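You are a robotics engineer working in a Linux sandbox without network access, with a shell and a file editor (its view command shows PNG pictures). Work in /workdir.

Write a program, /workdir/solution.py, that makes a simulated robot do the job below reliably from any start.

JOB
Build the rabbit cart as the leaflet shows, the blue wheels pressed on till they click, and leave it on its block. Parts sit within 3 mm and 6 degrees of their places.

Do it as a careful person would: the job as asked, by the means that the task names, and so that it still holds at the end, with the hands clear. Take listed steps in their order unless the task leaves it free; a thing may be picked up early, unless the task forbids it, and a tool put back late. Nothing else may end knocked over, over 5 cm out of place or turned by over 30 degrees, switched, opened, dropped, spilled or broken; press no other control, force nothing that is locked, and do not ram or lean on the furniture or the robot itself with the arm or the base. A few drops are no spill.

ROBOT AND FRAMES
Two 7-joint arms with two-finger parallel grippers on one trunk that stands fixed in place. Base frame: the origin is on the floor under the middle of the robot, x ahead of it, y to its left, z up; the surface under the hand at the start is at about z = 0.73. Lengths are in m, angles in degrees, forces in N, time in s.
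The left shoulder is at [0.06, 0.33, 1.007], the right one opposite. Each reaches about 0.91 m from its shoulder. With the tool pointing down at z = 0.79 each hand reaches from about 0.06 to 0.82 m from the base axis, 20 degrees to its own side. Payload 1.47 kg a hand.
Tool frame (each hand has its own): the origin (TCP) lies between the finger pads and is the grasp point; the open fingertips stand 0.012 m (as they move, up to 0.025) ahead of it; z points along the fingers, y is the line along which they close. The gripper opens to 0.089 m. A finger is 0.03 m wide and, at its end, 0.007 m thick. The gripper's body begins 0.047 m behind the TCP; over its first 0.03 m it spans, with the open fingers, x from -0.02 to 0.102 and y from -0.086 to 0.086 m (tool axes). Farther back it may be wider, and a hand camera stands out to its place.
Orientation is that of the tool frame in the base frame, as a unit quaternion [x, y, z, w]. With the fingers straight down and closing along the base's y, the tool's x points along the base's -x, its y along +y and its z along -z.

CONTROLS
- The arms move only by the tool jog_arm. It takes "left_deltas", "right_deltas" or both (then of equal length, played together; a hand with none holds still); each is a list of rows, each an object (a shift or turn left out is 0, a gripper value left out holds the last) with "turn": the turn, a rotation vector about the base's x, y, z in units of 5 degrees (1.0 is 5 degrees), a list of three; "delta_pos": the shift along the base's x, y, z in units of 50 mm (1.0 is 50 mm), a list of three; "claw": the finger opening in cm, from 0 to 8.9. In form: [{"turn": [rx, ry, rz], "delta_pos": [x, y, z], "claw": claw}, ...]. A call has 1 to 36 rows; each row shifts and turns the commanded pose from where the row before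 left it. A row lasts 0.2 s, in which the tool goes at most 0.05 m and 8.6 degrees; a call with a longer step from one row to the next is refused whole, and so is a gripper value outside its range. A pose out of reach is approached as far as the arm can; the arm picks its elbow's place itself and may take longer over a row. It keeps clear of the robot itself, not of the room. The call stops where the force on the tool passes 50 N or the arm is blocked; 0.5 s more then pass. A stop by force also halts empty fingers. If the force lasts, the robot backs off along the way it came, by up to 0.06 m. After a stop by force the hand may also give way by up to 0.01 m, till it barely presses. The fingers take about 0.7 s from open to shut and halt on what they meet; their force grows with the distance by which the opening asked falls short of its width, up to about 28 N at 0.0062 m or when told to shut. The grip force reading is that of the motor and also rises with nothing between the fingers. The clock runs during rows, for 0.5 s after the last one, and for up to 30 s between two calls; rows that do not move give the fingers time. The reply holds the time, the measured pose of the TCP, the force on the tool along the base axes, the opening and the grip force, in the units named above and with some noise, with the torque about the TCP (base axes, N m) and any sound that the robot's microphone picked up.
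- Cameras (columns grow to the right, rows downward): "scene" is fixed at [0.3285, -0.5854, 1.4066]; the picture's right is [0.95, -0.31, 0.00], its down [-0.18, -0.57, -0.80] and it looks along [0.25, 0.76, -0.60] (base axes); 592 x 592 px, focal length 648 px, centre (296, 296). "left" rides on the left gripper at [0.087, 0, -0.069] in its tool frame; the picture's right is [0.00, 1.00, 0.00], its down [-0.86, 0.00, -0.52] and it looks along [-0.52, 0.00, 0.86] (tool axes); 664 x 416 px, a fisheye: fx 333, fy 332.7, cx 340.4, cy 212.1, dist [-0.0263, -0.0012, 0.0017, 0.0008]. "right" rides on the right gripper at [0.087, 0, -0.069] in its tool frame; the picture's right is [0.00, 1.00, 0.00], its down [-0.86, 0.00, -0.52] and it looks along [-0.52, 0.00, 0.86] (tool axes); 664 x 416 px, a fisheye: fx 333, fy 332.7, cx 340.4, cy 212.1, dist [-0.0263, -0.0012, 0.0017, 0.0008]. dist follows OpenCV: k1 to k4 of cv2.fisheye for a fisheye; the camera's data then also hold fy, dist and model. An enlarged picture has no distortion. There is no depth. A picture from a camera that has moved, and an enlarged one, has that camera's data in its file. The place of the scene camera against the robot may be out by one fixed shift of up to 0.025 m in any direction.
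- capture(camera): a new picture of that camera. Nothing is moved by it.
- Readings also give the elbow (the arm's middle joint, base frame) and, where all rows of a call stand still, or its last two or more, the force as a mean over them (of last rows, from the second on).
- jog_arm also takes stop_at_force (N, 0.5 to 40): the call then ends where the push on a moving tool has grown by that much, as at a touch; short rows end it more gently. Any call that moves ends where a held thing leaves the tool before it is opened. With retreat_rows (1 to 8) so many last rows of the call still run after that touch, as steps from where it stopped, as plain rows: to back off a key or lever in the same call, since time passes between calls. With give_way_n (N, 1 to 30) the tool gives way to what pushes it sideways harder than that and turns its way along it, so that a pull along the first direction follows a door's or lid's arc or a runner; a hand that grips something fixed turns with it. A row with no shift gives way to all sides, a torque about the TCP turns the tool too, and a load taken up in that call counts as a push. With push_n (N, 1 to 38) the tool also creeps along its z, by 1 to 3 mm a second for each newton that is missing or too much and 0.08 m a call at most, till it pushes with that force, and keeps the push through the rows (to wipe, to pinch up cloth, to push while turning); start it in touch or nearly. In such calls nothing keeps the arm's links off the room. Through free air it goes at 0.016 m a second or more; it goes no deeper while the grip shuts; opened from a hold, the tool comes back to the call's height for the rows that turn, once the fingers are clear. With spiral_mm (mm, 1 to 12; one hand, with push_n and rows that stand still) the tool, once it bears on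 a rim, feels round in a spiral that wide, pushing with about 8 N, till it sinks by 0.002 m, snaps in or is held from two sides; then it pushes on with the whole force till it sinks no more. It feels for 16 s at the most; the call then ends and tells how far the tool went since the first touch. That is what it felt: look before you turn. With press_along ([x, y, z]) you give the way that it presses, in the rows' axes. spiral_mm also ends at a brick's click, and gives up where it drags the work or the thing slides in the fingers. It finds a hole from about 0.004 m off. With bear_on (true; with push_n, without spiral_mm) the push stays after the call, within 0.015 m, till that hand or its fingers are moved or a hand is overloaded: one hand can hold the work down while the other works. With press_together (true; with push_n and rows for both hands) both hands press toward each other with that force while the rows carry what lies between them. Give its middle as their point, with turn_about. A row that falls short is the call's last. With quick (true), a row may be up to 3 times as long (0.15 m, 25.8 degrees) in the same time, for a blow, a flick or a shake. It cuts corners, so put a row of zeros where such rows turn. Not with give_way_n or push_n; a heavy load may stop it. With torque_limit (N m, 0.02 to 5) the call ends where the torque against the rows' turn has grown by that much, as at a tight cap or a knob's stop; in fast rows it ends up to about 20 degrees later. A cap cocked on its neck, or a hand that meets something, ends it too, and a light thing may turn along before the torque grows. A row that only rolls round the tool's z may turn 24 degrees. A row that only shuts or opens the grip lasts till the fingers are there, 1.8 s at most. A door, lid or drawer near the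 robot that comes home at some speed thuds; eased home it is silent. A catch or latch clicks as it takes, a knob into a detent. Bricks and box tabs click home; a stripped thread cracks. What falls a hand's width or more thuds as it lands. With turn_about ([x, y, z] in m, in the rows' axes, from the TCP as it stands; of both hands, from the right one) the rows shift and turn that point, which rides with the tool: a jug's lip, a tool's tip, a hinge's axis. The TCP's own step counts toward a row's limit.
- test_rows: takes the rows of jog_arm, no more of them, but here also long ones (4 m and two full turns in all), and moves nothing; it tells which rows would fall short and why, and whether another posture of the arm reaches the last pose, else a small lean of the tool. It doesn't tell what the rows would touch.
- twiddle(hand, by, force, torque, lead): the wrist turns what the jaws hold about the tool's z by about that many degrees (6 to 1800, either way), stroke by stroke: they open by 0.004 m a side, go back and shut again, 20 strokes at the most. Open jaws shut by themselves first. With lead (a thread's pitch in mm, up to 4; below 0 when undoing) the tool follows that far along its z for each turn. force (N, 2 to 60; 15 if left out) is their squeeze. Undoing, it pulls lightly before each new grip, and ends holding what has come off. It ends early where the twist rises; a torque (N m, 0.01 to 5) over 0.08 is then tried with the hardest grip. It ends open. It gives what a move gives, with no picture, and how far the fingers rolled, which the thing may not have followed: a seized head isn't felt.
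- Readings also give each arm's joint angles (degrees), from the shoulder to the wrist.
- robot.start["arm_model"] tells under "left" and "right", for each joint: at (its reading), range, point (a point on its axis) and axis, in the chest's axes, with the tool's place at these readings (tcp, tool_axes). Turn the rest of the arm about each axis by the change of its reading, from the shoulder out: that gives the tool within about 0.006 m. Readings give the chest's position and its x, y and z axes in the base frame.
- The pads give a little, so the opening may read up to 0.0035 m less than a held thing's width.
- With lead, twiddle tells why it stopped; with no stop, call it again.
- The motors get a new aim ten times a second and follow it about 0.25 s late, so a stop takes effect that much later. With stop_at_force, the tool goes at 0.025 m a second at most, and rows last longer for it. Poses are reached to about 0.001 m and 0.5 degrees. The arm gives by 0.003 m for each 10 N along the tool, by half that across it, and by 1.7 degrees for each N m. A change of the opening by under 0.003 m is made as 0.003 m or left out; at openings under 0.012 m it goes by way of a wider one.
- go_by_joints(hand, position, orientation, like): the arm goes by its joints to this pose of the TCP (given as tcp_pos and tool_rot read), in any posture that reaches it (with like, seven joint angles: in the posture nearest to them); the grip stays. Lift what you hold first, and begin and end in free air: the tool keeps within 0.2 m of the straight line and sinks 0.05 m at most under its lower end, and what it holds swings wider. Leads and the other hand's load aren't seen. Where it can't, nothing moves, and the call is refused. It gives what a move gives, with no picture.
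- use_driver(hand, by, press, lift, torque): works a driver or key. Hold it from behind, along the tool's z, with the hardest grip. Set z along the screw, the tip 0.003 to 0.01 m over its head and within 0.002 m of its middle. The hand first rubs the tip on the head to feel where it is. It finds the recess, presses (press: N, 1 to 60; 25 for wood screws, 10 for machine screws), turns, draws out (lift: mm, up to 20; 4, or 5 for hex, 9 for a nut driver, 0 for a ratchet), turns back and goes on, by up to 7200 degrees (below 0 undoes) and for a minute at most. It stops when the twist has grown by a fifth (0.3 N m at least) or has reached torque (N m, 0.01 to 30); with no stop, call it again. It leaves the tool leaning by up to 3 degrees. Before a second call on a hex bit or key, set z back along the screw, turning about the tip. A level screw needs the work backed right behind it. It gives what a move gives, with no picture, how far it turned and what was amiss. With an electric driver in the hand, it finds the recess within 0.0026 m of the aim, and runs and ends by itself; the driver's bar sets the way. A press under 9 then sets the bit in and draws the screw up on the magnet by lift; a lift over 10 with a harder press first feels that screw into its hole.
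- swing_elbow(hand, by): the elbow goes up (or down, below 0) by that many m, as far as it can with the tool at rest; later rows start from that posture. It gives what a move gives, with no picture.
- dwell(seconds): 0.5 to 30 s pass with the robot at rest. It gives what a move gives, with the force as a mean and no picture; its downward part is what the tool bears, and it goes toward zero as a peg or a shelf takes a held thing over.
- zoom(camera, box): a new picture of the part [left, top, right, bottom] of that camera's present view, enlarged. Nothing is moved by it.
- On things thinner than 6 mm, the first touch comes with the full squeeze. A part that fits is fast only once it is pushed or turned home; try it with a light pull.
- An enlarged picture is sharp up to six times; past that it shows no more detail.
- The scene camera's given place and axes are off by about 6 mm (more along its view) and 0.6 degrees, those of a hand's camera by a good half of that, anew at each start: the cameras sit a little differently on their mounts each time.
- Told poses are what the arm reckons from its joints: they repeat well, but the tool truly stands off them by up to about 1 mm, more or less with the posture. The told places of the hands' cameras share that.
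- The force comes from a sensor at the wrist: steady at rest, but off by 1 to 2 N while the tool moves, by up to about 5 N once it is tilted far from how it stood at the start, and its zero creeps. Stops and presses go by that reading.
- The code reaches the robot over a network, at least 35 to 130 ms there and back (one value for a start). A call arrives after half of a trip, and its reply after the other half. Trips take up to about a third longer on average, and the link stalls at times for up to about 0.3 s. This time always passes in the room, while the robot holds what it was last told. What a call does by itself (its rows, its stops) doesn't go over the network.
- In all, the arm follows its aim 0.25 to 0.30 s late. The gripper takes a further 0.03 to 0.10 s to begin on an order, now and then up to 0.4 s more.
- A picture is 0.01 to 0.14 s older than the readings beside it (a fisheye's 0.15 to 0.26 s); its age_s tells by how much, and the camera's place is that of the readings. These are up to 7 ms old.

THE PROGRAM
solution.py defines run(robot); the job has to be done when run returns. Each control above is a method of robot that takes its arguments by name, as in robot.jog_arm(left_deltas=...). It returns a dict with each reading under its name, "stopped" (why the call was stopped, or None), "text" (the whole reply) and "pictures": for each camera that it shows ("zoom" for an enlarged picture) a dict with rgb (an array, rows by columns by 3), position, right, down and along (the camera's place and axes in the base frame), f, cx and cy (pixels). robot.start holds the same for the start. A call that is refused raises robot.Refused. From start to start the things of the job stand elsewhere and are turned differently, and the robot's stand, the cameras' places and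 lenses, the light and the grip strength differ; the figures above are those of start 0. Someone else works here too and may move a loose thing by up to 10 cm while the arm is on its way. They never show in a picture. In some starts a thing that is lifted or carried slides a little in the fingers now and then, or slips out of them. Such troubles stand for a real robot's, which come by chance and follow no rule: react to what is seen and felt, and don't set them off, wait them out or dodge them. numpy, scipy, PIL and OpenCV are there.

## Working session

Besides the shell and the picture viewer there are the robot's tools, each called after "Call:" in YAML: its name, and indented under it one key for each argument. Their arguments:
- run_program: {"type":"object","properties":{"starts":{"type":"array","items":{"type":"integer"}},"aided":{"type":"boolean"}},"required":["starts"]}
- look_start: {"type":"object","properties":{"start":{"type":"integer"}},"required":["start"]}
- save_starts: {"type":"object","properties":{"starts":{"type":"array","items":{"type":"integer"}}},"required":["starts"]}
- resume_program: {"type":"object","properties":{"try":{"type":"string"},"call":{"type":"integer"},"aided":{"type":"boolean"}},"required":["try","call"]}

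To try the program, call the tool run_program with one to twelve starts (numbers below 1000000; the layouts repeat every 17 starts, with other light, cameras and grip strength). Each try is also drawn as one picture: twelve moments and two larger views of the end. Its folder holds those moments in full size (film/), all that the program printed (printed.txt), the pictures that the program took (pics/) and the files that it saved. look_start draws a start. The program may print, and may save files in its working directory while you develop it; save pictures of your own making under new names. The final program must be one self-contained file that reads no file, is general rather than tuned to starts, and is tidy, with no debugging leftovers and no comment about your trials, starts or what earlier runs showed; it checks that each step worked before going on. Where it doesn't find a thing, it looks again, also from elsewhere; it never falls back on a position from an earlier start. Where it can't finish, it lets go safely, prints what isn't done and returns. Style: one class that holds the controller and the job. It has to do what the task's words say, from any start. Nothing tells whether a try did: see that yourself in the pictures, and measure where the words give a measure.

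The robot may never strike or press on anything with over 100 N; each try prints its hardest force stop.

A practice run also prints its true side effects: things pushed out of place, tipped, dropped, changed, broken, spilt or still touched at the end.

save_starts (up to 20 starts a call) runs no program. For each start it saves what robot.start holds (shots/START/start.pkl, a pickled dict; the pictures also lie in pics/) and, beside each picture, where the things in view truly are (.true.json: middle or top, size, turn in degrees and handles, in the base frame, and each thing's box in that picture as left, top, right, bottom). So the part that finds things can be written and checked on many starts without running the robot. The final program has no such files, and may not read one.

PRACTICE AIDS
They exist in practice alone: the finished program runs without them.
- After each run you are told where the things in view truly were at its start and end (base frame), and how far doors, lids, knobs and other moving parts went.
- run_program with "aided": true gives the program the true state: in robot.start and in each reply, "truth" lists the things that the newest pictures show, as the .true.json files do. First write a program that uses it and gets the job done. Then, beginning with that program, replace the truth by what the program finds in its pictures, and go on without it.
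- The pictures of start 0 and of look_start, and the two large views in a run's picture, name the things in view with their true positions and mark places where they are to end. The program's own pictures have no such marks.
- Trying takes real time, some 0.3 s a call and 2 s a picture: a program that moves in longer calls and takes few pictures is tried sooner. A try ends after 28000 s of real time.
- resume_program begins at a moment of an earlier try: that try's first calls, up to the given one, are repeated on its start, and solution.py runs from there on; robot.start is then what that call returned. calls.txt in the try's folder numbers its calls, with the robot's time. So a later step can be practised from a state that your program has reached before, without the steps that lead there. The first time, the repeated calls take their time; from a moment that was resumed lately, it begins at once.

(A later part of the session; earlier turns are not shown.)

```bash
cd /workdir; cat src/3_plans.py; cat dev/wrap.py; cat dev/ev.sh
```

```text
# ---------------------------------------------------------------- grips, places and paths

ROUND = ("axle", "wheel", "carrot")
WAY_IN = {"axle": Z, "wheel": Z, "rabbit": -Z, "carrot": -Z}
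TIP = {"axle": 94 * MM * Z, "wheel": 6 * MM * Z, "rabbit": 0 * Z, "carrot": 5 * MM * Z}

# Where on the pads a grip may lie: across and behind the fingertip (mm), dislike.
# The edge of a flat thing that lies on the mat is reached only by the very tips.
PADS = [(2, 10, 0), (6, 7, 0.5), (9.5, 4.5, 1), (1, 4, 1.2), (12, 3, 3), (1, 2.5, 3.5)]
TIPS = [(2, 10, 0), (9.5, 4.5, 0.5), (1, 1.2, 1), (8, 1.2, 1.2), (13.5, 2, 1.5), (14.5, 0.9, 2),
        (1, 0.2, 2.5), (8, 0.2, 2.7), (15.2, 0, 3.5)]

# The rabbit's edge has opposite points (x, z) on its ears, on its tab and across its body.
RABBIT_EDGES = [(-18.7, 85.6, 3.6, 81.8), (-11.1, 8, 11.1, 8), (-25.3, 23.6, 32.9, 32.1), (-25.1, 22.5, 24.9, 45.9),
                (-8.4, 0, 12.8, 56.4), (-11.1, 3.3, 31.8, 35), (15, 21.2, -28.2, 62.3), (32.5, 28.8, -29.7, 60.3),
                (-25.5, 46.5, 2.1, 91.5)]

# How a thing can be gripped: the points that the two pads touch, how much wider they open (mm), pads, dislike.
WHEEL_GRIPS = [((0, -25.5, 0), (0, 25.5, 0), 13, PADS, 0), ((0, -25.5, 0), (0, 25.5, 0), 6, PADS, 4),
               ((17, 0, -6), (17, 0, 6), 9, PADS[:3], 6)]
GRIPS = {"axle": WHEEL_GRIPS + [((0, -4, 50), (0, 4, 50), 14, PADS[:4], 6)],
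         "wheel": WHEEL_GRIPS,
         "carrot": [((0, -9, 44), (0, 9, 44), 14, PADS, 0), ((0, -6, 68), (0, 6, 68), 12, PADS, 3)],
         "rabbit": [((0, -2.5, 46), (0, 2.5, 46), 19, PADS, 0)]
         + [((x, 0, z), (u, 0, w), 9, TIPS, 6) for x, z, u, w in RABBIT_EDGES]}

# How a loose thing can rest on the mat.
RESTS = {"axle": [turn(X, 104.5)], "wheel": [turn(X, -90), turn(X, 180)], "carrot": [turn(X, 90)],
         "rabbit": [np.eye(3), turn(Y, 50), turn(X, 90), turn(X, -90)]}

# How each kind is fitted: by which hands, and with which heading and lean (of the left one) by choice.
# Gaps are mm before the place: a part begins to enter at `entry`, is looked at again at each of `stages`, and may
# fall short of one by `slack`. `play` is how well its tip must be lined up along x, y and z, and `sag` how far it
# can slide down in the fingers and still be held (all in mm).
FITTING = {
    "axle": Record(hands=["left"], style=(-90, 40), entry=86.5, stages=(104, 92, 80, 22, 3), slack=3,
                   play=(0.7, 2, 0.7), sag=10),
    "wheel": Record(hands=["right"], style=(-90, 40), entry=10, stages=(28, 15, 1), slack=2.5,
                    play=(0.6, 2, 0.6), sag=5),
    "rabbit": Record(hands=HANDS, style=(0, 20), entry=20, stages=(52, 24, 0), slack=2,
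                     play=(0.5, 0.3, 2), sag=50),
    "carrot": Record(hands=HANDS, style=(-60, 30), entry=24, stages=(40, 28, 2), slack=6,
                     play=(0.8, 0.8, 2), sag=10),
    "body": Record(),
}

# The leaflet's places in the body's frame, in the order of its steps.
PLACES = [Record(name=name, kind=kind, pose=frame(rotation, np.array(origin) * MM), **vars(FITTING[kind]))
          for name, kind, rotation, origin in [
              ("the rear axle", "axle", turn(X, 90), (45, 45, 31)),
              ("the front axle", "axle", turn(X, 90), (-45, 45, 31)),
              ("the rear blue wheel", "wheel", turn(X, -90), (45, -45, 30.4)),
              ("the front blue wheel", "wheel", turn(X, -90), (-45, -45, 30.4)),
              ("the cart in the middle of its block", "body", np.eye(3), (0, 0, 0)),
              ("the rabbit", "rabbit", np.eye(3), (-30, 0, 50)),
              ("the first carrot", "carrot", np.eye(3), (38, 15, 46)),
              ("the second carrot", "carrot", np.eye(3), (38, -15, 46))]]
FRONT_WHEEL = PLACES[3]
WHEEL_TRACK = 90 * MM


@lru_cache(maxsize=None)
def grasps(kind):
    """Tool poses in a thing's frame; each comes with its fingertips' corners and a key for its direction."""
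    found = []
    for number, (first, second, spare, pads, dislike) in enumerate(GRIPS[kind]):
        across, width = unit(np.subtract(second, first)), np.linalg.norm(np.subtract(second, first))
        ahead = unit(Z - across[2] * across) if across[2] < 0.99 else X
        tips = np.array([(x, y * width / 2, finger_reach(width) - 2) for x in (-15, 15) for y in (-1, 1)]) * MM
        sides = (1,) if kind in ROUND and not across[2] else (1, -1)
        for side, angle, (x, back, awkward), edge in product(sides, range(0, 360, 10), pads, (-1, 1)):
            rotation = np.column_stack([np.cross(side * across, ahead), side * across, ahead]) @ turn(Y, angle)
            origin = np.add(first, second) / 2 - rotation @ (edge * x, 0, finger_reach(width) - back)
            pose = frame(rotation, origin * MM)
            found.append(Record(pose=pose, tips=mapped(pose, tips), width=width, opening=width + spare,
                                dislike=dislike + awkward, key=(number, side, angle)))
    return found


def rolls(kind, pose):
    """The poses that a thing's symmetry makes alike, one of them with a level y axis."""
    if kind not in ROUND:
        return pose[None]
    axis = pose[:3, 2]
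    level = unit(np.cross(axis, Z if abs(axis[2]) < 0.9 else X))
    base = frame(np.column_stack([np.cross(level, axis), level, axis]), pose[:3, 3])
    return np.array([base @ frame(turn(Z, angle)) for angle in range(0, 360, 10)])


def before(pose, place, gap):
    """The pose that lies `gap` mm before another on the way into a place."""
    return shifted(pose, -gap * MM * pose[:3, :3] @ WAY_IN[place.kind])


def offset_from(part, pose):
    """A part against a pose: the gap along its way in, the miss of its tip across that, and the angle."""
    way, tip = pose[:3, :3] @ WAY_IN[part.kind], TIP[part.kind]
    miss = mapped(pose, tip) - mapped(part.pose, tip)
    angle = (angle_between(part.pose[:3, 2], pose[:3, 2]) if part.kind in ROUND
             else np.linalg.norm(turn_between(part.pose, pose)))
    return Record(gap=miss @ way / MM, miss=np.linalg.norm(miss - (miss @ way) * way) / MM, angle=angle)


def resting(kind, rotation, spot):
    model = SHAPES[kind]
    return frame(rotation, np.r_[spot[:2] - (rotation @ model.centre)[:2], -(model.corners @ rotation[2]).min()])


def holder_of(part):
    """The stand under a part that is found upright."""
    along = part.pose[:3, 2] if part.kind in ("axle", "wheel") else -part.pose[:3, 1]
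    rotation = np.eye(3) if part.kind == "carrot" else turn(Z, np.degrees(np.arctan2(along[0], -along[1])))
    upright = abs(part.pose[2, 2]) < 0.15 if part.kind in ("axle", "wheel") else part.pose[2, 2] > 0.95
    return [thing(part.kind + " holder", frame(rotation, part.pose[:3, 3] * (1, 1, 0)))] if upright else []


def skin_of(things):
    return np.vstack([mapped(item.pose, SHAPES[item.kind].skin) for item in things])


def hand_fits(pose, width, points, margin):
    """Whether the hand keeps clear of points and ground: the fingers by `margin`, the rest by 3 mm more."""
    pieces = hand_pieces(round(width))
    for group, room in ((pieces[:4], margin), (pieces[4:], margin + 3 * MM)):
        corners = mapped(pose, np.vstack([part.corners for part in group]))
        if (corners[:, 2] - ground(corners)).min() < room or touches(group, pose, points, room):
            return False
    return True


def wrist_of(tools):
    return tools[..., :3, 3] - 0.247 * tools[..., :3, 2]


def within_reach(shoulder, tools):
    """Whether the stretched arm is long enough for these tool poses."""
    arm, pointing = wrist_of(tools) - shoulder, tools[..., :3, 2]
    return np.hypot((arm * pointing).sum(-1), np.linalg.norm(np.cross(arm, pointing), axis=-1) - 0.076) < 0.64


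def way_out(part, others, tool, width):
    """The shift after which a held part can best go straight up; it may lie under something."""
    points = np.vstack([skin_of([part])[::3], mapped(tool, shape(hand_pieces(round(width))[:6], 7).skin)])
    points = points[depth_in(others, points) < -0.5 * MM]

    def snag(shift):
        steps = np.vstack([np.linspace(0, 1, 15)[:, None] * shift, shift + np.linspace(0, 0.08, 20)[:, None] * Z])
        return np.maximum(depth_in(others, (points + steps[:, None]).reshape(-1, 3)) - 0.5 * MM, 0).sum()

    shifts = [np.zeros(3)]
    if snag(shifts[0]) > 2 * MM:
        shifts += [turn(Z, heading) @ turn(Y, lean) @ Z * length * MM
                   for heading, lean, length in product(range(0, 360, 30), (45, 70, 87), (12, 25, 45, 70))]
    return min(shifts, key=lambda shift: snag(shift) + 0.05 * np.linalg.norm(shift))


def heading_of(pose, bearing):
    """A tool's lean from straight down as a rotation vector, and its heading within half a turn of `bearing`."""
    lean = Rotation.from_matrix(swing(-Z, pose[:3, 2]))
    x = lean.inv().apply(pose[:3, 0])
    return lean.as_rotvec(), (np.degrees(np.arctan2(x[1], x[0])) - bearing + 180) % 360 - 180 + bearing


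def between(start, end, bearing, step, degrees):
    """Evenly spaced tool poses after `start` up to `end`; the wrist turns the way that avoids its stop."""
    (lean, heading), (last_lean, last_heading) = heading_of(start, bearing), heading_of(end, bearing)
    if np.linalg.norm(turn_between(start, end)) < 10:
        last_heading = heading + (last_heading - heading + 180) % 360 - 180
    sweep = abs(last_heading - heading) + np.degrees(np.linalg.norm(last_lean - lean))
    way = end[:3, 3] - start[:3, 3]
    count = int(max(np.linalg.norm(way) / step, sweep / degrees)) + 1
    return [frame(Rotation.from_rotvec(lean + share * (last_lean - lean)).as_matrix()
                  @ tool_axes(heading + share * (last_heading - heading), 0), start[:3, 3] + share * way)
            for share in np.arange(1, count + 1) / count]


# ================= development wrapper (not part of the final program)
import pickle, time, traceback, copy
np.set_printoptions(precision=1, suppress=True, linewidth=220)
LOG = open('log.txt', 'w'); DEPTH = [0]; B = [None]; VIEWS = []
def L(*a): print('%6.1f' % B[0].state['clock'] + ' ' * DEPTH[0], *a, file=LOG, flush=True)
def short(a):
    if isinstance(a, Record): return getattr(a, 'name', None) or getattr(a, 'kind', None) or ('plan %s %s cost %.1f' % (a.part.kind, a.grasp.key, a.cost) + ' pad %s tool %s %s -> %s' % (inverse(a.grasp.pose)[:3, 3] * 1000, a.tool[:3, 3] * 1000, hl(a.tool), hl(a.last)) if hasattr(a, 'grasp') else 'rec')
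    if isinstance(a, np.ndarray) and a.shape == (4, 4): return '%s%s' % (a[:3, 3] * 1000, hl(a))
    if isinstance(a, np.ndarray): return str(a * 1000) if a.ndim == 1 else 'M'
    if isinstance(a, list) and a and isinstance(a[0], Record): return '%dviews' % len(a)
    if isinstance(a, float): return '%.3g' % a
    if isinstance(a, dict): return 'dict'
    return str(a)
def hl(p):
    l, h = heading_of(p, 0); return '(h%.0f l%.0f,%.0f)' % (h, *np.degrees(l[:2]))
def trace(name, after=None, enter=True):
    f = getattr(CartBuilder, name)
    def g(self, *a, **k):
        if enter: L(name, *map(short, a))
        DEPTH[0] += 1; t0 = time.process_time()
        try: r = f(self, *a, **k)
        except RuntimeError as e: L('!!', name, e); raise
        finally: DEPTH[0] -= 1
        if after: L('=' + name, *after(self, r, *a), '%.1fs' % (time.process_time() - t0))
        return r
    setattr(CartBuilder, name, g)
def ps(p): return '%s %s z%s x%s' % (p.kind, p.pose[:3, 3] * 1000, np.degrees(p.pose[:3, 2]), np.degrees(p.pose[:3, 0]) if p.kind not in ROUND else '')
def err(s, h, g): return 'e', (s.tool(h) - g)[:3, 3] * 1000, turn_between(g, s.tool(h)), 'F', s.force(h), 'STOP' if s.state['stopped'] else ''
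for n in 'set_up feel_for_slot fit_part mount_wheel choose pick lift insert let_go set_down put_aside touch_cap park make_safe'.split(): trace(n)
trace('travel', lambda s, r, h, g: (h, short(g), *err(s, h, g)), False)
trace('feel', lambda s, r, h, g, *a: (r, *err(s, h, g)), False)
trace('settle', lambda s, r, h, g, *a: err(s, h, g), False)
trace("claw", lambda s, r, h, *w: (h, w[-1], s.width(h)), False)
for n in ('direct_plan', 'detour_plan'): trace(n, lambda s, r, *a: (r and r.hand, short(r), 'goal', r and ps(thing(r.part.kind, r.goal))), False)
_wo = way_out
def way_out(*a):
    r = _wo(*a)
    if r.any(): L('WAYOUT', r * 1000)
    return r
trace('find_board', lambda s, r, h: (h, r, inverse(s.to_board[h])[:3, 3] * 1000, turn_between(s.to_board[h], np.eye(4))[2].round(2)), False)
trace('calibrate', lambda s, r, h: (h, inverse(s.to_board[h])[:3, 3] * 1000, turn_between(s.to_board[h], np.eye(4))[2].round(2), 'mount', (s.mount[h] @ s.lens[h].camera - s.lens[h].camera)[:3, 3] * 1000), False)
trace('survey', lambda s, r: ['\n        ' + ps(p) for p in s.parts], False)
trace('line_up', lambda s, r, pl, *a: (a[1], {k: round(float(v), 2) for k, v in vars(offset_from(s.held.part, s.target(pl))).items()}), False)
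trace('watch_entry', lambda s, r, pl, h: ({k: round(float(v), 2) for k, v in vars(offset_from(s.held.part, s.target(pl))).items()}, 'grip', s.held.grip[:3, 3] * 1000, np.degrees(s.held.grip[:3, 2]), ps(s.body)), False)
trace('press', lambda s, r, *a: (r,))
_fit = fit_thing; INS = [0]
def fit_thing(item, views, others, reach, *a):
    r = _fit(item, views, others, reach, *a)
    if not INS[0]: L('fit', getattr(item, 'kind', 'fingers'), 'agree %.2f/%d' % r[1:], 'd', (r[0] - item.pose)[:3, 3] * 1000, turn_between(item.pose, r[0]))
    return r
_search = search
def search(kind, views, known, near=None):
    INS[0] = 1; t0 = time.process_time(); r = _search(kind, views, known, near); INS[0] = 0
    L('search', kind, 'near' if near is not None else '', None if r is None else ps(thing(kind, r)), '%.1fs' % (time.process_time() - t0)); return r
_look = CartBuilder.look
def look(self, hand, *a):
    t = self.to_board[hand]; v = _look(self, hand, *a)
    L('look#%d' % len(VIEWS), hand, 'f%d' % v.f, 'located' if v.located else 'UNLOCATED', (self.to_board[hand] - t)[:3, 3] * 1000)
    VIEWS.append(dict(jpg=cv2.imencode('.png', v.raw)[1], f=v.f, middle=v.middle, camera=v.camera, cast=v.cast, hands=[(self.width(h), self.tool(h)) for h in HANDS], things=[(t.kind, t.pose) for t in self.things()], hand=hand))
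    return v
CartBuilder.look = look
_mv = make_view
def make_view(picture, *a):
    v = _mv(picture, *a); v.raw = picture['rgb']; return v
_call = CartBuilder.call; NCALL = [0]
LIMIT = [2400]; T0 = time.time()
def call(self, control, **k):
    if time.time() - T0 > LIMIT[0]: raise TimeoutError('dev limit')
    r = _call(self, control, **k)
    if r.get('heard'): L('HEARD', r['heard'])
    if r['stopped']: L('stopped:', r['stopped'][:90])
    if 'left_deltas' in k and 'right_deltas' in k: L('both', *[x for h in HANDS for x in (self.tool(h)[:3, 3] * 1000, self.force(h))])
    return r
CartBuilder.call = call
_reaches = CartBuilder.reaches
def reaches(self, hand, pose):
    if time.time() - T0 > LIMIT[0]: raise TimeoutError('dev limit')
    f = self.robot.test_rows; got = []
    self.robot = Record(test_rows=lambda **k: (got.append(f(**k)), got[-1])[1], real=self.robot)
    try: r = _reaches(self, hand, pose)
    finally: self.robot = self.robot.real
    if not r: L('unreachable', short(pose))
    return r
CartBuilder.reaches = reaches
_init = CartBuilder.__init__
def init(self, robot): _init(self, robot); B[0] = self
CartBuilder.__init__ = init
STATES = []
def snap(name):
    f = getattr(CartBuilder, name)
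    def g(self, *a):
        d = {k: v for k, v in vars(self).items() if k not in ('robot', 'state', 'fixtures', 'parts', 'body', 'held')}
        d.update(fixtures=[(t.kind, t.pose) for t in self.fixtures], parts=[(t.kind, t.pose) for t in self.parts], state={k: v for k, v in self.state.items() if k not in ('pictures', 'truth')})
        STATES.append((name, self.state['clock'], copy.deepcopy(d))); pickle.dump(STATES, open('states.pkl', 'wb'))
        return f(self, *a)
    setattr(CartBuilder, name, g)
for n in ('survey', 'fit_part', 'mount_wheel'): snap(n)
def restore(run_name, clock):
    d = min(pickle.load(open('/workdir/runs/%s/states.pkl' % run_name, 'rb')), key=lambda s: abs(s[1] - clock))[2]
    def init(self, robot):
        vars(self).update(d); self.robot = robot; self.held = None; B[0] = self; self.state.update(robot.start)
        self.fixtures = [thing(*t) for t in d['fixtures']]; self.parts = [thing(*t) for t in d['parts']]; self.body = (self.of_kind('body') + [None])[0]
    CartBuilder.__init__ = init; CartBuilder.set_up = lambda self: None
ATTEMPTS = 6
_run = run
def run(robot):
    try: _run(robot)
    except Exception: traceback.print_exc(file=LOG); print(traceback.format_exc()[-600:])
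    finally: pickle.dump(VIEWS, open('views.pkl', 'wb')); LOG.close(); print('clock', B[0].state['clock'], 'cpu %.0f' % time.process_time(), 'wall %.0f' % (time.time() - T0), 'looks', len(VIEWS), 'MB', __import__('resource').getrusage(0).ru_maxrss // 1024)
#!/bin/bash
# events of a run
grep -E "search|^ *[0-9.]+ {1,2}!!|HEARD|[0-9] fit_part|[0-9] mount_wheel|WAYOUT|detour_plan|direct_plan|DROP |feel_for_slot|set_down" /workdir/runs/$1/log.txt | tail -n +${2:-9} | sed -E 's/ +/ /g; s/\[ /[/g; s/plan (axle|wheel|rabbit|carrot) plan/plan/; s/ [0-9.]+s$//' | cut -c1-210 | awk '{k=$0; sub(/^ *[0-9.]+ /,"",k)} k!=p{print} {p=k}'
```

```bash
cd /workdir; cat dev/x2.py; ./mk.sh dev dev/x2.py; ls runs | tail -20; cat src/1_geometry.py
```

```text
restore('043_start131', 592.4)
040_start121
040_start61
041_start113
042_start113
043_start122
043_start123
043_start124
043_start125
043_start126
043_start127
043_start128
043_start129
043_start130
043_start131
044_start131
045_start130
046_start130
047_start130
048_start131
049_start131
"""Builds the rabbit cart: two axles, two blue wheels, the rabbit and two carrots.

All poses are 4 x 4 matrices in the board's frame (origin in the middle of the mat, z up).
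Things are modelled as coloured convex pieces. A hand's camera is located by the mat's grid, and
a thing by fitting its outline to the colour edges in the pictures.
"""
from collections import Counter
from contextlib import suppress
from functools import lru_cache
from itertools import product, takewhile
from types import SimpleNamespace as Record

import cv2
import numpy as np
from scipy.linalg import block_diag
from scipy.ndimage import gaussian_filter, map_coordinates
from scipy.spatial import ConvexHull, cKDTree
from scipy.spatial.transform import Rotation

MM = 0.001
X, Y, Z = np.eye(3)
HANDS = ("left", "right")


# ---------------------------------------------------------------- poses

def turn(axis, degrees):
    return Rotation.from_rotvec(np.radians(degrees) * np.asarray(axis, float)).as_matrix()


def frame(rotation=np.eye(3), origin=(0, 0, 0)):
    pose = np.eye(4)
    pose[:3, :3], pose[:3, 3] = rotation, origin
    return pose


def shifted(pose, by):
    return frame(pose[:3, :3], pose[:3, 3] + by)


def turned(pose, rotation, about):
    return frame(rotation @ pose[:3, :3], about + rotation @ (pose[:3, 3] - about))


def inverse(pose):
    return frame(pose[:3, :3].T, -pose[:3, :3].T @ pose[:3, 3])


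def mapped(pose, points):
    return np.asarray(points) @ pose[:3, :3].T + pose[:3, 3]


def unit(vectors):
    return vectors / (np.linalg.norm(vectors, axis=-1, keepdims=True) + 1e-12)


def turn_between(start, end):
    """The rotation vector, in degrees, that takes one pose's axes to the other's."""
    return np.degrees(Rotation.from_matrix(end[:3, :3] @ start[:3, :3].T).as_rotvec())


def angle_between(a, b):
    return np.degrees(np.arctan2(np.linalg.norm(np.cross(a, b)), np.dot(a, b)))


def swing(a, b):
    """The smallest rotation that takes direction a to direction b."""
    return turn(unit(np.cross(a, b)), angle_between(a, b))


def tool_axes(heading, lean):
    """Fingers down with the camera toward `heading`, then leaning so that the camera comes on top."""
    return turn(Z, heading) @ turn(X, 180) @ turn(Y, lean)


# ---------------------------------------------------------------- shapes (sizes in mm)

def piece(colour, corners):
    corners = np.array(corners, float) * MM
    hull = ConvexHull(corners)
    centre = (corners.min(0) + corners.max(0)) / 2
    return Record(colour=colour, corners=corners[hull.vertices], centre=centre,
                  radius=np.linalg.norm(corners - centre, axis=1).max(),
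                  planes=np.unique(hull.equations.round(7), axis=0),
                  triangles=corners[hull.simplices], normals=hull.equations[:, :3])


def box(colour, xs, ys, zs):
    return piece(colour, [(x, y, z) for x in xs for y in ys for z in zs])


def oval(u, v, long, short=None, lean=0):
    t = np.linspace(0, 2 * np.pi, 32, endpoint=False)
    rim = np.c_[long * np.cos(t), (short or long) * np.sin(t)]
    return rim @ turn(Z, lean)[:2, :2].T + (u, v)


def lathe(colour, profile, x=0, y=0):
    """A round piece along z, from (z, radius) pairs."""
    return piece(colour, [(u, v, z) for z, radius in profile for u, v in oval(x, y, radius)])


def plate(colour, outline, ys):
    """An (x, z) outline drawn out along y."""
    return piece(colour, [(x, y, z) for x, z in outline for y in ys])


def depth_inside(part, points):
    """How far each point lies inside a piece; below 0 outside it."""
    return -(points @ part.planes[:, :3].T + part.planes[:, 3]).max(-1)


def shape(pieces, spacing=2.5):
    """A thing's pieces, with points spread evenly over its outer skin."""
    random = np.random.default_rng(0)
    points, normals, colours = [], [], []
    for part in pieces:
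        a, b, c = part.triangles.transpose(1, 0, 2)
        ends = np.cumsum(np.linalg.norm(np.cross(b - a, c - a), axis=1) / 2 / (spacing * MM) ** 2)
        index = np.searchsorted(ends, np.arange(0.5, ends[-1]))
        skin = np.einsum("nk,nkd->nd", random.dirichlet([1, 1, 1], len(index)), part.triangles[index])
        bare = np.ones(len(index), bool)
        for other in pieces:
            bare &= depth_inside(other, skin + 0.06 * MM * part.normals[index]) < 0
        points.append(skin[bare])
        normals.append(part.normals[index][bare])
        colours += [part.colour] * bare.sum()
    hull = piece("grey", np.vstack([part.corners for part in pieces]) / MM)
    return Record(pieces=pieces, skin=np.vstack(points), normals=np.vstack(normals),
                  colours=np.array(colours), hull=hull, corners=hull.corners, centre=hull.centre)


def wheel_pieces(colour):
    """A wheel about z, its cap toward -z."""
    return [lathe(colour, [(-6, 25.3), (-5.3, 26), (5.3, 26), (6, 25.3)]),
            lathe("grey", [(-6.1, 7), (-5, 7)])]


def rabbit_pieces():
    """The rabbit in the x-z plane, its nose toward -x and the foot of its tab at the origin."""
    outlines = [[(-8.4, 0), (8.4, 0), (11.1, 3.3), (11.1, 22), (-11.1, 22), (-11.1, 3.3)],
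                np.vstack([oval(-21.1, 24.2, 4.3), oval(12, 24.2, 4.3)]),
                np.maximum(oval(4.3, 38.4, 22.3, 19.5), (-50, 20)), oval(26.8, 31.2, 6.2),
                oval(-16.6, 56.2, 14.7, 11.3, 10), oval(-14, 77, 15.9, 5, 93.5), oval(-4.4, 75.5, 17.3, 5.7, 68)]
    layers = [("grey", (-2.5, -2.4)), ("card", (-2.4, 2.4)), ("grey", (2.4, 2.5))]
    return ([plate(colour, outline, ys) for outline in outlines for colour, ys in layers]
            + [plate("red", oval(-4.1, 77.4, 10.4, 2.2, 68), (side * 2.4, side * 2.6)) for side in (-1, 1)])


def body_pieces():
    """The body above the middle of its block, its slot toward -x; z counts from the mat."""
    wall = [(side * x, z) for side in (-1, 1) for x, z in [(62.2, 19.8), (72, 45.3), (72, 77)]]
    pieces = [plate("card", [(x, min(max(z, 34), 69.9)) for x, z in wall], (-33, 33)),
              box("green", (-67, 67), (-32.4, 32.4), (69, 70.05)),
              box("dark", (-41.1, -18.9), (-2.6, 2.6), (69, 70.1))]
    for side in (-1, 1):
        pieces += [plate("card", wall, (side * 32.4, side * 37.35)),
                   box("card", (side * 67, side * 72), (-33, 33), (60, 77)),
                   box("yellow", (-66, 66), (side * 37, side * 37.55), (65.1, 70.7)),
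                   lathe("dark", [(69, 8.25), (70.1, 8.25)], 38, side * 15)]
        pieces += [plate("dark", oval(x, 31, 4.2), (side * 37, side * 37.4)) for x in (-45, 45)]
    return pieces


def finger_reach(width):
    """How far the fingertips stand ahead of the TCP at an opening, both in mm."""
    return np.sqrt(55 ** 2 - (width / 2 - 9) ** 2) - 30.3


def finger_pieces(width):
    """The fingers as they look at an opening: pads, plates and backings, in the tool's frame."""
    def rounded(half_width, front, radius, length):
        corner = [(half_width - radius, 0), (half_width - 0.3 * radius, 0.3 * radius),
                  (half_width, radius), (half_width, length)]
        return [(side * x, front - back) for side in (-1, 1) for x, back in corner]

    tip = finger_reach(width)
    layers = [(rounded(14.2, tip - 1, 3, 37), 0, 1.8), (rounded(16.6, tip, 4, 41), 1.8, 6.9),
              (rounded(9, tip - 12.1, 0, 33), 6, 13.7)]
    return [plate("dark", outline, (side * (width / 2 + inner), side * (width / 2 + outer)))
            for side in (-1, 1) for outline, inner, outer in layers]


@lru_cache(maxsize=None)
def hand_pieces(width):
    """The room that the gripper takes up, in the tool's frame: four pieces of fingers, then the rest."""
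    tip, half = finger_reach(width), width / 2
    finger = [(15.2, tip + 0.4), (16.6, tip - 4), (16.6, tip - 41)]
    links = [(half + 2, tip - 38), (half + 16, tip - 38), (half + 50, tip - 62), (half + 46, tip - 82), (10, -70)]
    return ([plate("grey", [(end * x, z) for end in (-1, 1) for x, z in finger], (side * half, side * (half + 7)))
             for side in (-1, 1)]
            + [box("grey", (-9, 9), (side * half, side * (half + 13.7)), (tip - 12, tip - 45)) for side in (-1, 1)]
            + [piece("grey", [(x, side * y, z) for x in (-14, 14) for y, z in links]) for side in (-1, 1)]
            + [plate("grey", [(-19, -46), (27, -46), (-38, -150), (38, -150)], (-53, 53)),
               box("grey", (-57, -25), (-22, 22), (-118, -81)),
               plate("grey", [(70, -76), (97, -59), (113, -86), (86, -102)], (-15, 15)),
               plate("grey", [(30, -130), (30, -116), (88, -98), (80, -86)], (-7, 7)),
               lathe("grey", [(-150, 53), (-180, 53), (-240, 115), (-290, 115)])])


WHEEL_HOLDER = shape([box("grey", (-21, 21), (-12, 12), (0, 8))])
SHAPES = {
    "board": shape([box("mat", (-160, 160), (-280, 280), (-0.5, 0)),
                    box("card", (-160, 160), (-280, 280), (-20, -0.5))], 50),
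    "leaflet": shape([plate("print", [(180, -20), (185, -20), (370, 260), (375, 260)], (-320, 320))], 12),
    "body": shape(body_pieces()),
    "axle": shape(wheel_pieces("red") + [lathe("bright", [(5, 3.95), (91.6, 3.95), (94.2, 2.3)])]),
    "wheel": shape(wheel_pieces("blue") + [lathe("dark", [(5, 4.1), (6.05, 4.1)])]),
    "rabbit": shape(rabbit_pieces()),
    "carrot": shape([lathe("orange", [(0, 1), (8, 7.5), (46.4, 9.15), (52.2, 6.9)]),
                     lathe("green", [(52.2, 2.5), (70.2, 6.5), (74.1, 4)])]),
    "body holder": shape([box("card", (-28, 28), (-32, 32), (20, 34)), box("card", (-28, 28), (-37, 37), (0, 20))]),
    "axle holder": shape(WHEEL_HOLDER.pieces + [box("grey", (-10, 10), (-70, -63), (0, 29))]),
    "wheel holder": WHEEL_HOLDER,
    "rabbit holder": shape([box("grey", (-11, 11), (-9, 9), (0, 14))]),
    "carrot holder": shape([box("grey", (-14.5, 14.5), (-14.5, 14.5), (0, 20))]),
}
MARKS = {"body": "green", "axle": "red", "wheel": "blue", "carrot": "orange", "rabbit": "grey"}


def thing(kind, pose):
    return Record(kind=kind, pieces=SHAPES[kind].pieces, pose=pose)


def middle(item):
    return mapped(item.pose, SHAPES[item.kind].centre)


def ground(points):
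    """The height of the mat, or of the table beside it, under points."""
    return np.where((abs(points[..., :2]) < (0.163, 0.283)).all(-1), 0, -0.02)


def depth_in(things, points):
    """How far each point lies inside any of the things; below 0 outside them all."""
    depth = np.full(len(points), -1.0)
    for item in things:
        local, hull = mapped(inverse(item.pose), points), SHAPES[item.kind].hull
        near = np.flatnonzero(((local > hull.corners.min(0) - MM) & (local < hull.corners.max(0) + MM)).all(1))
        depth[near] = np.max([depth[near]] + [depth_inside(part, local[near]) for part in item.pieces], axis=0)
    return depth


def touches(pieces, pose, points, margin):
    """Whether any of the points comes within `margin` of the pieces at a pose."""
    def close(corners, points):
        return points[((points > corners.min(0) - margin) & (points < corners.max(0) + margin)).all(1)]

    local = mapped(inverse(pose), close(mapped(pose, np.vstack([part.corners for part in pieces])), points))
    return any((depth_inside(part, close(part.corners, local)) > -margin).any() for part in pieces)
```

```bash
cd /workdir; cat src/2_vision.py
```

```text
# ---------------------------------------------------------------- pictures

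TINTS = {"mat": (-0.33, -0.13), "green": (-0.45, -0.62), "red": (1.1, 0.0), "orange": (0.62, -0.9),
         "blue": (-0.55, 0.52), "card": (0.18, -0.42), "yellow": (0.2, -1.35), "grey": (0.0, -0.05)}
COLOURS = [*TINTS, "dark", "bright"]


def make_view(picture, camera, cast):
    """A picture with a likeness map for each colour, and one of wide brown areas such as the floor.

    The mat's own tint tells the colour cast. Warm pixels whose red is overexposed are redder than they show.
    """
    rgb = cv2.GaussianBlur(picture["rgb"].astype(np.float32), (0, 0), 0.8)
    light = np.log(rgb + 8)
    tint = np.dstack([light[..., 0] - light[..., 1], light[..., 2] - light[..., 1]])
    sparse = tint[::4, ::4].reshape(-1, 2) - TINTS["mat"]
    for radius in (0.16, 0.12, 0.08):
        near = np.linalg.norm(sparse - cast, axis=1) < radius
        if near.mean() > 0.02:
            cast = np.median(sparse[near], axis=0)
    tint = (tint - np.float32(cast)) * np.clip((rgb.max(2, keepdims=True) - 12) / 24, 0, 1)
    tint[(rgb[..., 0] > 252) & (tint[..., 0] > 0.25), 0] += 0.2
    nearness = {name: (0.004 + ((tint - np.float32(value)) ** 2).sum(2)) ** -3 for name, value in TINTS.items()}
    total = sum(nearness.values())
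    likeness = {name: value / total for name, value in nearness.items()}
    likeness["dark"], likeness["bright"] = 4 - light.max(2), light.max(2) - 4.5
    floor = cv2.morphologyEx(likeness["card"], cv2.MORPH_OPEN, np.ones((25, 25), np.uint8))
    return Record(rgb=rgb, likeness=likeness, floor=floor, cast=cast, camera=camera, f=picture["f"], hands=[],
                  middle=np.array([picture["cx"], picture["cy"]]) - 0.5, size=np.array(rgb.shape[1::-1]))


def camera_of(picture):
    u, _, v = np.linalg.svd(np.column_stack([picture["right"], picture["down"], picture["along"]]))
    return frame(u @ v, picture["position"])


def project(view, points):
    """Pixels and depths of points."""
    local = mapped(inverse(view.camera), points)
    depth = np.maximum(local[..., 2], 1e-4)
    return view.middle + view.f * local[..., :2] / depth[..., None], depth


def rays(view, pixels):
    flat = (np.asarray(pixels) - view.middle) / view.f
    return unit(np.concatenate([flat, np.ones_like(flat[..., :1])], -1)) @ view.camera[:3, :3].T


def in_picture(view, pixels, margin=0):
    return ((pixels >= margin) & (pixels <= view.size - 1 - margin)).all(-1)


def sample(image, pixels):
    return map_coordinates(image, [pixels[..., 1], pixels[..., 0]], order=1, mode="nearest")


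def first_hits(view, pixels, things):
    """Distance, colour and index of the thing that each pixel shows first."""
    directions = rays(view, pixels)
    distance = np.full(len(pixels), np.inf)
    colour, owner = np.full(len(pixels), "grey", "U6"), np.full(len(pixels), -1)
    for number, item in enumerate(things):
        eye = mapped(inverse(item.pose), view.camera[:3, 3])
        local = directions @ item.pose[:3, :3]
        for part in item.pieces:
            to_centre = part.centre - eye
            near = np.flatnonzero(to_centre @ to_centre - (local @ to_centre) ** 2 < part.radius ** 2)
            slope = local[near] @ part.planes[:, :3].T + 1e-12
            crossing = -(part.planes[:, :3] @ eye + part.planes[:, 3]) / slope
            enter = np.where(slope < 0, crossing, -np.inf).max(1)
            leave = np.where(slope > 0, crossing, np.inf).min(1)
            hit = (enter > 0.02) & (enter < leave) & (enter < distance[near])
            distance[near[hit]], colour[near[hit]], owner[near[hit]] = enter[hit], part.colour, number
    return distance, colour, owner


def outline(view, item, others):
    """Points of a thing's outline that show as colour edges, with the colours on both sides."""
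    eye = view.camera[:3, 3]
    points, tangents, inner = [np.zeros((0, 3))], [np.zeros((0, 3))], []
    for part in item.pieces:
        corners = mapped(item.pose, part.corners)
        local = (corners - eye) @ swing(Z, mapped(item.pose, part.centre) - eye)
        if local[:, 2].min() < 0.01:
            continue
        rim = corners[cv2.convexHull(np.float32(local[:, :2] / local[:, 2:]), returnPoints=False)[:, 0]]
        sides = np.roll(rim, -1, axis=0) - rim
        lengths = np.linalg.norm(np.cross(sides, unit(rim + sides / 2 - eye)), axis=1)
        ends = np.cumsum(lengths)
        spacing = max(3 * local[:, 2].mean() / view.f, MM)
        along = np.arange(spacing / 2, ends[-1], spacing)
        k = np.searchsorted(ends, along)
        points.append(rim[k] + sides[k] * (1 - (ends[k] - along) / lengths[k])[:, None])
        tangents.append(unit(sides[k]))
        inner += [part.colour] * len(k)
    points, inner = np.vstack(points), np.array(inner, "U6")
    pixels, _ = project(view, points)
    outward = unit(project(view, points + 0.1 * MM * np.vstack(tangents))[0] - pixels)[:, ::-1] * (1, -1)
    keep = in_picture(view, pixels, 6)
    points, outward, inner, pixels = points[keep], outward[keep], inner[keep], pixels[keep]
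    things = [item] + others + view.hands
    _, shown, owner = first_hits(view, pixels - 2.5 * outward, things)
    beyond, outer, _ = first_hits(view, pixels + 2.5 * outward, things)
    outer[np.isinf(beyond) & (sample(view.floor, pixels + 4 * outward) > 0.5)] = "card"
    _, _, rim_owner = first_hits(view, pixels - 0.2 * outward, things)
    distance = np.linalg.norm(points - eye, axis=1)
    keep = (shown == inner) & (owner == 0) & (rim_owner == 0) & (outer != inner) & (beyond > distance - 4 * MM)
    return points[keep], outward[keep], inner[keep], outer[keep]


def peak(values, index):
    """Where between its neighbours each row's greatest value lies."""
    row = np.arange(len(values))
    before, top, after = (values[row, np.clip(index + k, 0, values.shape[1] - 1)] for k in (-1, 0, 1))
    return index + np.clip(0.5 * (after - before) / np.maximum(2 * top - before - after, 1e-9), -0.5, 0.5)


def sightings(view, points, pixels, across):
    """For points seen on lines through `pixels`: the planes through the camera that they lie in."""
    normals = unit(np.cross(rays(view, pixels), rays(view, pixels + across[:, ::-1] * (1, -1))))
    pixel = project(view, points)[1] / view.f
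    return np.c_[points, normals, normals @ view.camera[:3, 3], 0.4 * pixel + 0.03 * MM]


def edge_sightings(view, item, others, reach):
    """Looks up to `reach` across a thing's outline for its edges; also counts the places tried."""
    points, outward, inner, outer = outline(view, item, others)
    if not len(points):
        return np.zeros((0, 8)), 0
    pixels, depth = project(view, points)
    span = np.clip(reach * view.f / depth, 2.5, 70)[:, None]
    steps = np.arange(-int(span.max()) - 4, int(span.max()) + 5)
    line = pixels[:, None] + steps[:, None] * outward[:, None]
    contrast = np.zeros(line.shape[:2])
    for name, likeness in view.likeness.items():
        for side, sign in ((inner == name, 0.5), (outer == name, -0.5)):
            contrast[side] += sign * sample(likeness, line[side])
    score = sum(np.roll(contrast, k, 1) - np.roll(contrast, -k, 1) for k in (1, 2, 3)) / 3
    score *= (abs(steps) <= span) * (1 - 0.3 * abs(steps) / span)
    best = score.argmax(1)
    fine = np.arange(-3, 3.1, 0.5)
    line = pixels[:, None] + (steps[best, None] + fine)[..., None] * outward[:, None]
    colours = np.stack([sample(view.rgb[..., k], line) for k in range(3)], -1)
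    change = np.einsum("nsk,nk->ns", colours[:, 2:] - colours[:, :-2], unit(colours[:, -1] - colours[:, 0]))
    offset = steps[best] - 2.5 + 0.5 * peak(change, change[:, 1:-1].argmax(1) + 1)
    found = score.max(1) > 0.28
    return sightings(view, points, pixels + offset[:, None] * outward, outward)[found], len(points)


def board_sightings(view, reach):
    return edge_sightings(view, thing("board", np.eye(4)), [], reach)


def grid_sightings(view, reach):
    """Looks up to `reach` across the mat's grid lines for their bright ridges."""
    xs, ys = np.arange(-150, 151, 20), np.arange(-270, 271, 20)
    along_y = [(x, y + k, 0) for x in xs for y in ys[:-1] for k in (5, 10, 15)]
    along_x = [(x + k, y, 0) for x in xs[:-1] for y in ys for k in (5, 10, 15)]
    points = np.array(along_y + along_x) * MM
    directions = np.repeat([Y, X], [len(along_y), len(along_x)], axis=0)
    pixels, depth = project(view, points)
    tangent = unit(project(view, points + 0.1 * MM * directions)[0] - pixels)
    across = tangent[:, ::-1] * (1, -1)
    scale = abs(((project(view, points + MM * np.cross(directions, Z))[0] - pixels) * across).sum(1))
    mat = cv2.erode(cv2.blur(view.likeness["mat"], (7, 7)), np.ones((9, 9), np.uint8))
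    keep = in_picture(view, pixels, 8) & (sample(mat, pixels) > 0.6) & (scale > 0.6)
    if keep.sum() < 30:
        return np.zeros((0, 8)), 0
    points, pixels, tangent, across, scale = (a[keep] for a in (points, pixels, tangent, across, scale))
    grey, blur = np.log(view.rgb.mean(2) + 8), max(0.6, 0.25 * np.median(scale))
    ridges = gaussian_filter(grey, blur) - gaussian_filter(grey, 2 + 2 * blur)
    span = np.maximum(reach / MM * scale, 2)[:, None]
    steps = np.arange(-span.max() - 1, span.max() + 1, 0.5)
    line = pixels[:, None] + steps[:, None] * across[:, None]
    ridge = sum(sample(ridges, line + k * tangent[:, None]) for k in (-3, -1.5, 0, 1.5, 3)) / 5
    best = (ridge * (abs(steps) <= span)).argmax(1)
    offset = steps[0] + 0.5 * peak(ridge, best)
    found = ridge[np.arange(len(best)), best] > 0.008
    return sightings(view, points, pixels + offset[:, None] * across, across)[found], len(points)


def fit_pose(find, pose, centre, reaches, shift, tilt, axes=np.eye(3)):
    """Moves a pose till the points that find(pose, reach) gives lie in their planes.

    The pose is expected within `shift` (m) at `centre` and `tilt` (degrees) of where it starts, along `axes`.
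    Gives the pose, the share of the places tried that agree with it, and their number.
    """
    stiffness = block_diag(*(axes / np.square(spread) @ axes.T for spread in (shift, np.radians(tilt))))
    moved = np.zeros(6)
    for reach in reaches:
        seen, tried = find(pose, reach)
        if len(seen) < 8:
            return pose, 0.0, tried
        points, normals, offsets, noise = seen[:, :3], seen[:, 3:6], seen[:, 6], seen[:, 7]
        error = (points * normals).sum(1) - offsets
        slopes = np.c_[normals, np.cross(points - centre, normals)]
        step = np.zeros(6)
        for tolerance in reach * 0.6 ** np.arange(1, 7):
            weights = 0.1 / noise ** 2 / (1 + ((error + slopes @ step) / np.maximum(tolerance, noise)) ** 2)
            step = -np.linalg.solve((slopes.T * weights) @ slopes + stiffness,
                                    slopes.T @ (weights * error) + stiffness @ moved)
        pose = shifted(turned(pose, Rotation.from_rotvec(step[3:]).as_matrix(), centre), step[:3])
        centre, moved = centre + step[:3], moved + step
    agree = abs(error + slopes @ step) < 2 * noise + 0.15 * MM
    return pose, agree.sum() / tried, tried


def fit_thing(item, views, others, reach, *expected):
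    """Fits a thing's outline to the pictures; gives its pose, how well it agrees and on how many points."""
    def find(pose, within):
        seen = [edge_sightings(view, Record(pieces=item.pieces, pose=pose), others, within) for view in views]
        return np.vstack([rows for rows, _ in seen]), sum(tried for _, tried in seen)

    centre = mapped(item.pose, np.mean([part.centre for part in item.pieces], axis=0))
    reaches = [reach * 0.5 ** k for k in range(5) if reach * 0.5 ** k > MM] + [MM, 0.7 * MM]
    return fit_pose(find, item.pose, centre, reaches, *expected)


def convincing(kind):
    """The share of a thing's outline that agrees in a true fit, at the least; the rabbit's rim is corrugated."""
    return 0.48 if kind == "rabbit" else 0.55


def fit_camera(view, find, reaches, shift, tilt):
    """Moves a view's camera till the board is seen where it is; tells whether that worked."""
    camera = view.camera

    def in_old_frame(pose, reach):
        view.camera = inverse(pose) @ camera
        seen, tried = find(view, reach)
        normals = seen[:, 3:6] @ pose[:3, :3].T
        return np.c_[mapped(pose, seen[:, :3]), normals, normals @ camera[:3, 3], seen[:, 7]], tried

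    pose, agreement, _ = fit_pose(in_old_frame, np.eye(4), camera[:3, 3], reaches, shift, tilt)
    view.camera = inverse(pose) @ camera if agreement > 0.5 else camera
    return agreement > 0.5


def evidence(view, known):
    """Maps of how far each pixel speaks for a new thing of each colour (-1 to 1), and of the free depth there.

    A colour that is expected anyway says nothing: that of a known thing, the table's grey or the floor's brown.
    The flutes of corrugated card look grey, so grey counts only half against card.
    """
    def enlarged(image):
        return cv2.resize(cv2.dilate(np.float32(image).reshape(grid.shape[:2]), None), tuple(map(int, view.size)))

    grid = np.stack(np.meshgrid(*(np.arange(1.5, side, 4) for side in view.size)), -1)
    distance, expected, owner = first_hits(view, grid.reshape(-1, 2), known + view.hands)
    unknown, maps = enlarged(owner < 0), []
    for name in COLOURS:
        likeness = np.clip(view.likeness[name], 0, 1)
        support, doubt = likeness * (1 - enlarged(expected == name)), (1 - likeness) * (1 - unknown / 2)
        if name == "card":
            support *= 1 - unknown * view.floor
            doubt *= 1 - view.likeness["grey"] / 2
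        maps.append(support - doubt)
    telling = (view.rgb.max(2) > 32) * (1 - enlarged(expected == "print"))
    return Record(maps=np.float16(telling * np.array(maps)), depth=enlarged(np.minimum(distance, 9)))


def cover(kind, rotations, centres, views, maps, count):
    """For each of many poses: how much of the thing's skin shows in its own colours."""
    if len(centres) * count > 100000:
        halves = zip(np.array_split(rotations, 2), np.array_split(centres, 2))
        return np.concatenate([cover(kind, *half, views, maps, count) for half in halves])
    model = SHAPES[kind]
    chosen = np.linspace(0, len(model.skin) - 1, count).astype(int)
    channels = np.array([COLOURS.index(name) for name in model.colours[chosen]])
    points = (model.skin[chosen] - model.centre) @ rotations.transpose(0, 2, 1) + centres[:, None]
    normals = model.normals[chosen] @ rotations.transpose(0, 2, 1)
    total = np.zeros(len(centres))
    for view, found in zip(views, maps):
        pixels, sight = project(view, points)[0], view.camera[:3, 3] - points
        column, row = np.clip(pixels + 0.5, 0, view.size - 1).astype(int).transpose(2, 0, 1)
        shown = in_picture(view, pixels) & (np.linalg.norm(sight, axis=-1) < found.depth[row, column])
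        total += (shown * np.maximum((normals * unit(sight)).sum(-1), 0) * found.maps[channels, row, column]).mean(1)
    return total


def guesses(kind, views, maps, random):
    """Turns and centres to start a search from, on the rays of unexplained pixels in the thing's colour."""
    channel, points = COLOURS.index(MARKS[kind]), [np.zeros((0, 3))]
    for view, found in zip(views, maps):
        spots = np.argwhere(cv2.erode(np.uint8(found.maps[channel] > 0.3), None))[:, ::-1]
        if len(spots):
            directions, eye = rays(view, random.choice(spots, 8000)), view.camera[:3, 3]
            heights = 0.11 * random.random(len(directions)) ** 2
            points.append(eye + directions * ((heights - eye[2]) / directions[:, 2])[:, None])
    points = np.vstack(points)
    points = points[(abs(points[:, :2]) < (0.22, 0.45)).all(1)]
    votes = random.random(len(points)) / 2
    for view, found in zip(views, maps):
        pixels = project(view, points)[0]
        votes += sample(np.float32(found.maps[channel]), pixels) * in_picture(view, pixels)
    points = np.repeat(points[np.argsort(-votes)[:600]], 6, axis=0)
    rotations = Rotation.from_quat(random.normal(size=(len(points) + 1, 4))).as_matrix()[1:]
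    model = SHAPES[kind]
    marks = random.choice(model.skin[model.colours == MARKS[kind]], len(points)) - model.centre
    return rotations, points - np.einsum("nij,nj->ni", rotations, marks)


def search(kind, views, known, near=None):
    """The pose in which a thing best explains the pictures, anywhere or close to `near`; else None."""
    random, model = np.random.default_rng(0), SHAPES[kind]
    maps = [evidence(view, known) for view in views]

    def scatter(rotations, centres, copies, shift, tilt):
        count = len(centres) * copies
        spread = random.random((count, 1)) * (np.arange(count) % copies > 0)[:, None]
        turns = Rotation.from_rotvec(spread * random.normal(0, np.radians(tilt), (count, 3))).as_matrix()
        rotations = turns @ np.repeat(rotations, copies, axis=0)
        centres = np.repeat(centres, copies, axis=0) + spread * random.normal(0, shift, (count, 3))
        foot = (rotations[:, 2] @ (model.corners - model.centre).T).min(1)
        centres[:, 2] = np.maximum(centres[:, 2], ground(centres) - foot)
        return rotations, centres, cover(kind, rotations, centres, views, maps, 250)

    def fitted(rotation, centre):
        start = thing(kind, frame(rotation, centre - rotation @ model.centre))
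        pose, agreement, tried = fit_thing(start, views, known, 6 * MM, 8 * MM, 15)
        area = cover(kind, pose[None, :3, :3], mapped(pose, [model.centre]), views, maps, 2000)[0]
        credible = agreement > convincing(kind) - 0.04 and tried > 40 and area > 0.03
        return Record(pose=pose, worth=agreement * area * credible)

    if near is None:
        rotations, centres = guesses(kind, views, maps, random)
        if not len(centres):
            return None
        rotations, centres, scores = scatter(rotations, centres, 1, 0, 0)
    else:
        rotations, centres, scores = scatter(near[None, :3, :3], mapped(near, [model.centre]), 2000, 15 * MM, 20)
    for keep, shift, tilt in [(60, 12, 40), (50, 10, 30), (40, 8, 25), (30, 6, 20), (20, 5, 15),
                              (16, 4, 10), (12, 3, 8), (10, 2, 6), (10, 2, 4)]:
        best = np.argsort(-scores)[:keep]
        copies = 900 // keep
        rotations, centres, scores = scatter(rotations[best], centres[best], copies, shift * MM, tilt)
        best = scores.reshape(keep, copies).argmax(1) + copies * np.arange(keep)
        rotations, centres, scores = rotations[best], centres[best], scores[best]
    halves = [turn(axis, 180) for axis in (X, Y, Z) if near is None]
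    rotations = np.array([rotation @ half for rotation in rotations for half in [np.eye(3), *halves]])
    centres = np.repeat(centres, len(halves) + 1, axis=0)
    order = np.argsort(-cover(kind, rotations, centres, views, maps, 2000))
    best = max((fitted(rotations[k], centres[k]) for k in order[:5]), key=lambda fit: fit.worth)
    flipped = [fitted(best.pose[:3, :3] @ half, mapped(best.pose, model.centre)) for half in halves]
    best = max([best, *flipped], key=lambda fit: fit.worth)
    return best.pose if best.worth else None
```

Call:
resume_program:
  try: "043_start131"
  call: 329

```text
start 131: the program ran to its end; ended at 1227 s after 422 calls; force stops 0; side effects: none; picture: runs/050_start131/film.png
truly, at the start (base frame, m): red wheel axle middle [0.51, 0.255, 0.775], turned 90.0 degrees; wooden carrot middle [0.6, -0.19, 0.787], turned -90.0 degrees; red wheel axle middle [0.51, 0.11, 0.775], turned 90.0 degrees; wooden carrot middle [0.675, -0.19, 0.787], turned -90.0 degrees; rabbit driver middle [0.511, -0.145, 0.796], turned -90.0 degrees; blue wheel middle [0.51, -0.011, 0.775], turned -64.0 degrees; blue wheel middle [0.51, -0.076, 0.775], turned -64.0 degrees; cart body middle [0.66, 0.05, 0.798], turned -90.0 degrees; cart board middle [0.615, 0.05, 0.757], turned -90.0 degrees
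truly, at the end (base frame, m): red wheel axle middle [0.615, 0.052, 0.78], turned -173.0 degrees; wooden carrot middle [0.698, 0.035, 0.833], turned -129.0 degrees; red wheel axle middle [0.705, 0.051, 0.78], turned -173.0 degrees; wooden carrot middle [0.697, 0.066, 0.833], turned -90.0 degrees; rabbit driver middle [0.63, 0.05, 0.846], turned -90.0 degrees; blue wheel middle [0.704, 0.005, 0.78], turned 0.0 degrees; blue wheel middle [0.615, 0.006, 0.78], turned 2.0 degrees; cart body middle [0.66, 0.05, 0.798], turned -90.0 degrees; cart board middle [0.615, 0.05, 0.757], turned -90.0 degrees; cart leaflet middle [0.926, 0.132, 0.863], turned -97.0 degrees
Mishap: the rabbit slipped out of the fingers.
Mishap: the carrot slipped out of the fingers.
Mishap: no carrot is in sight.
Mishap: no carrot is in sight.
Mishap: no carrot is in sight.
The rabbit cart is built.
clock 1227.1 cpu 222 wall 900 looks 82 MB 632
```

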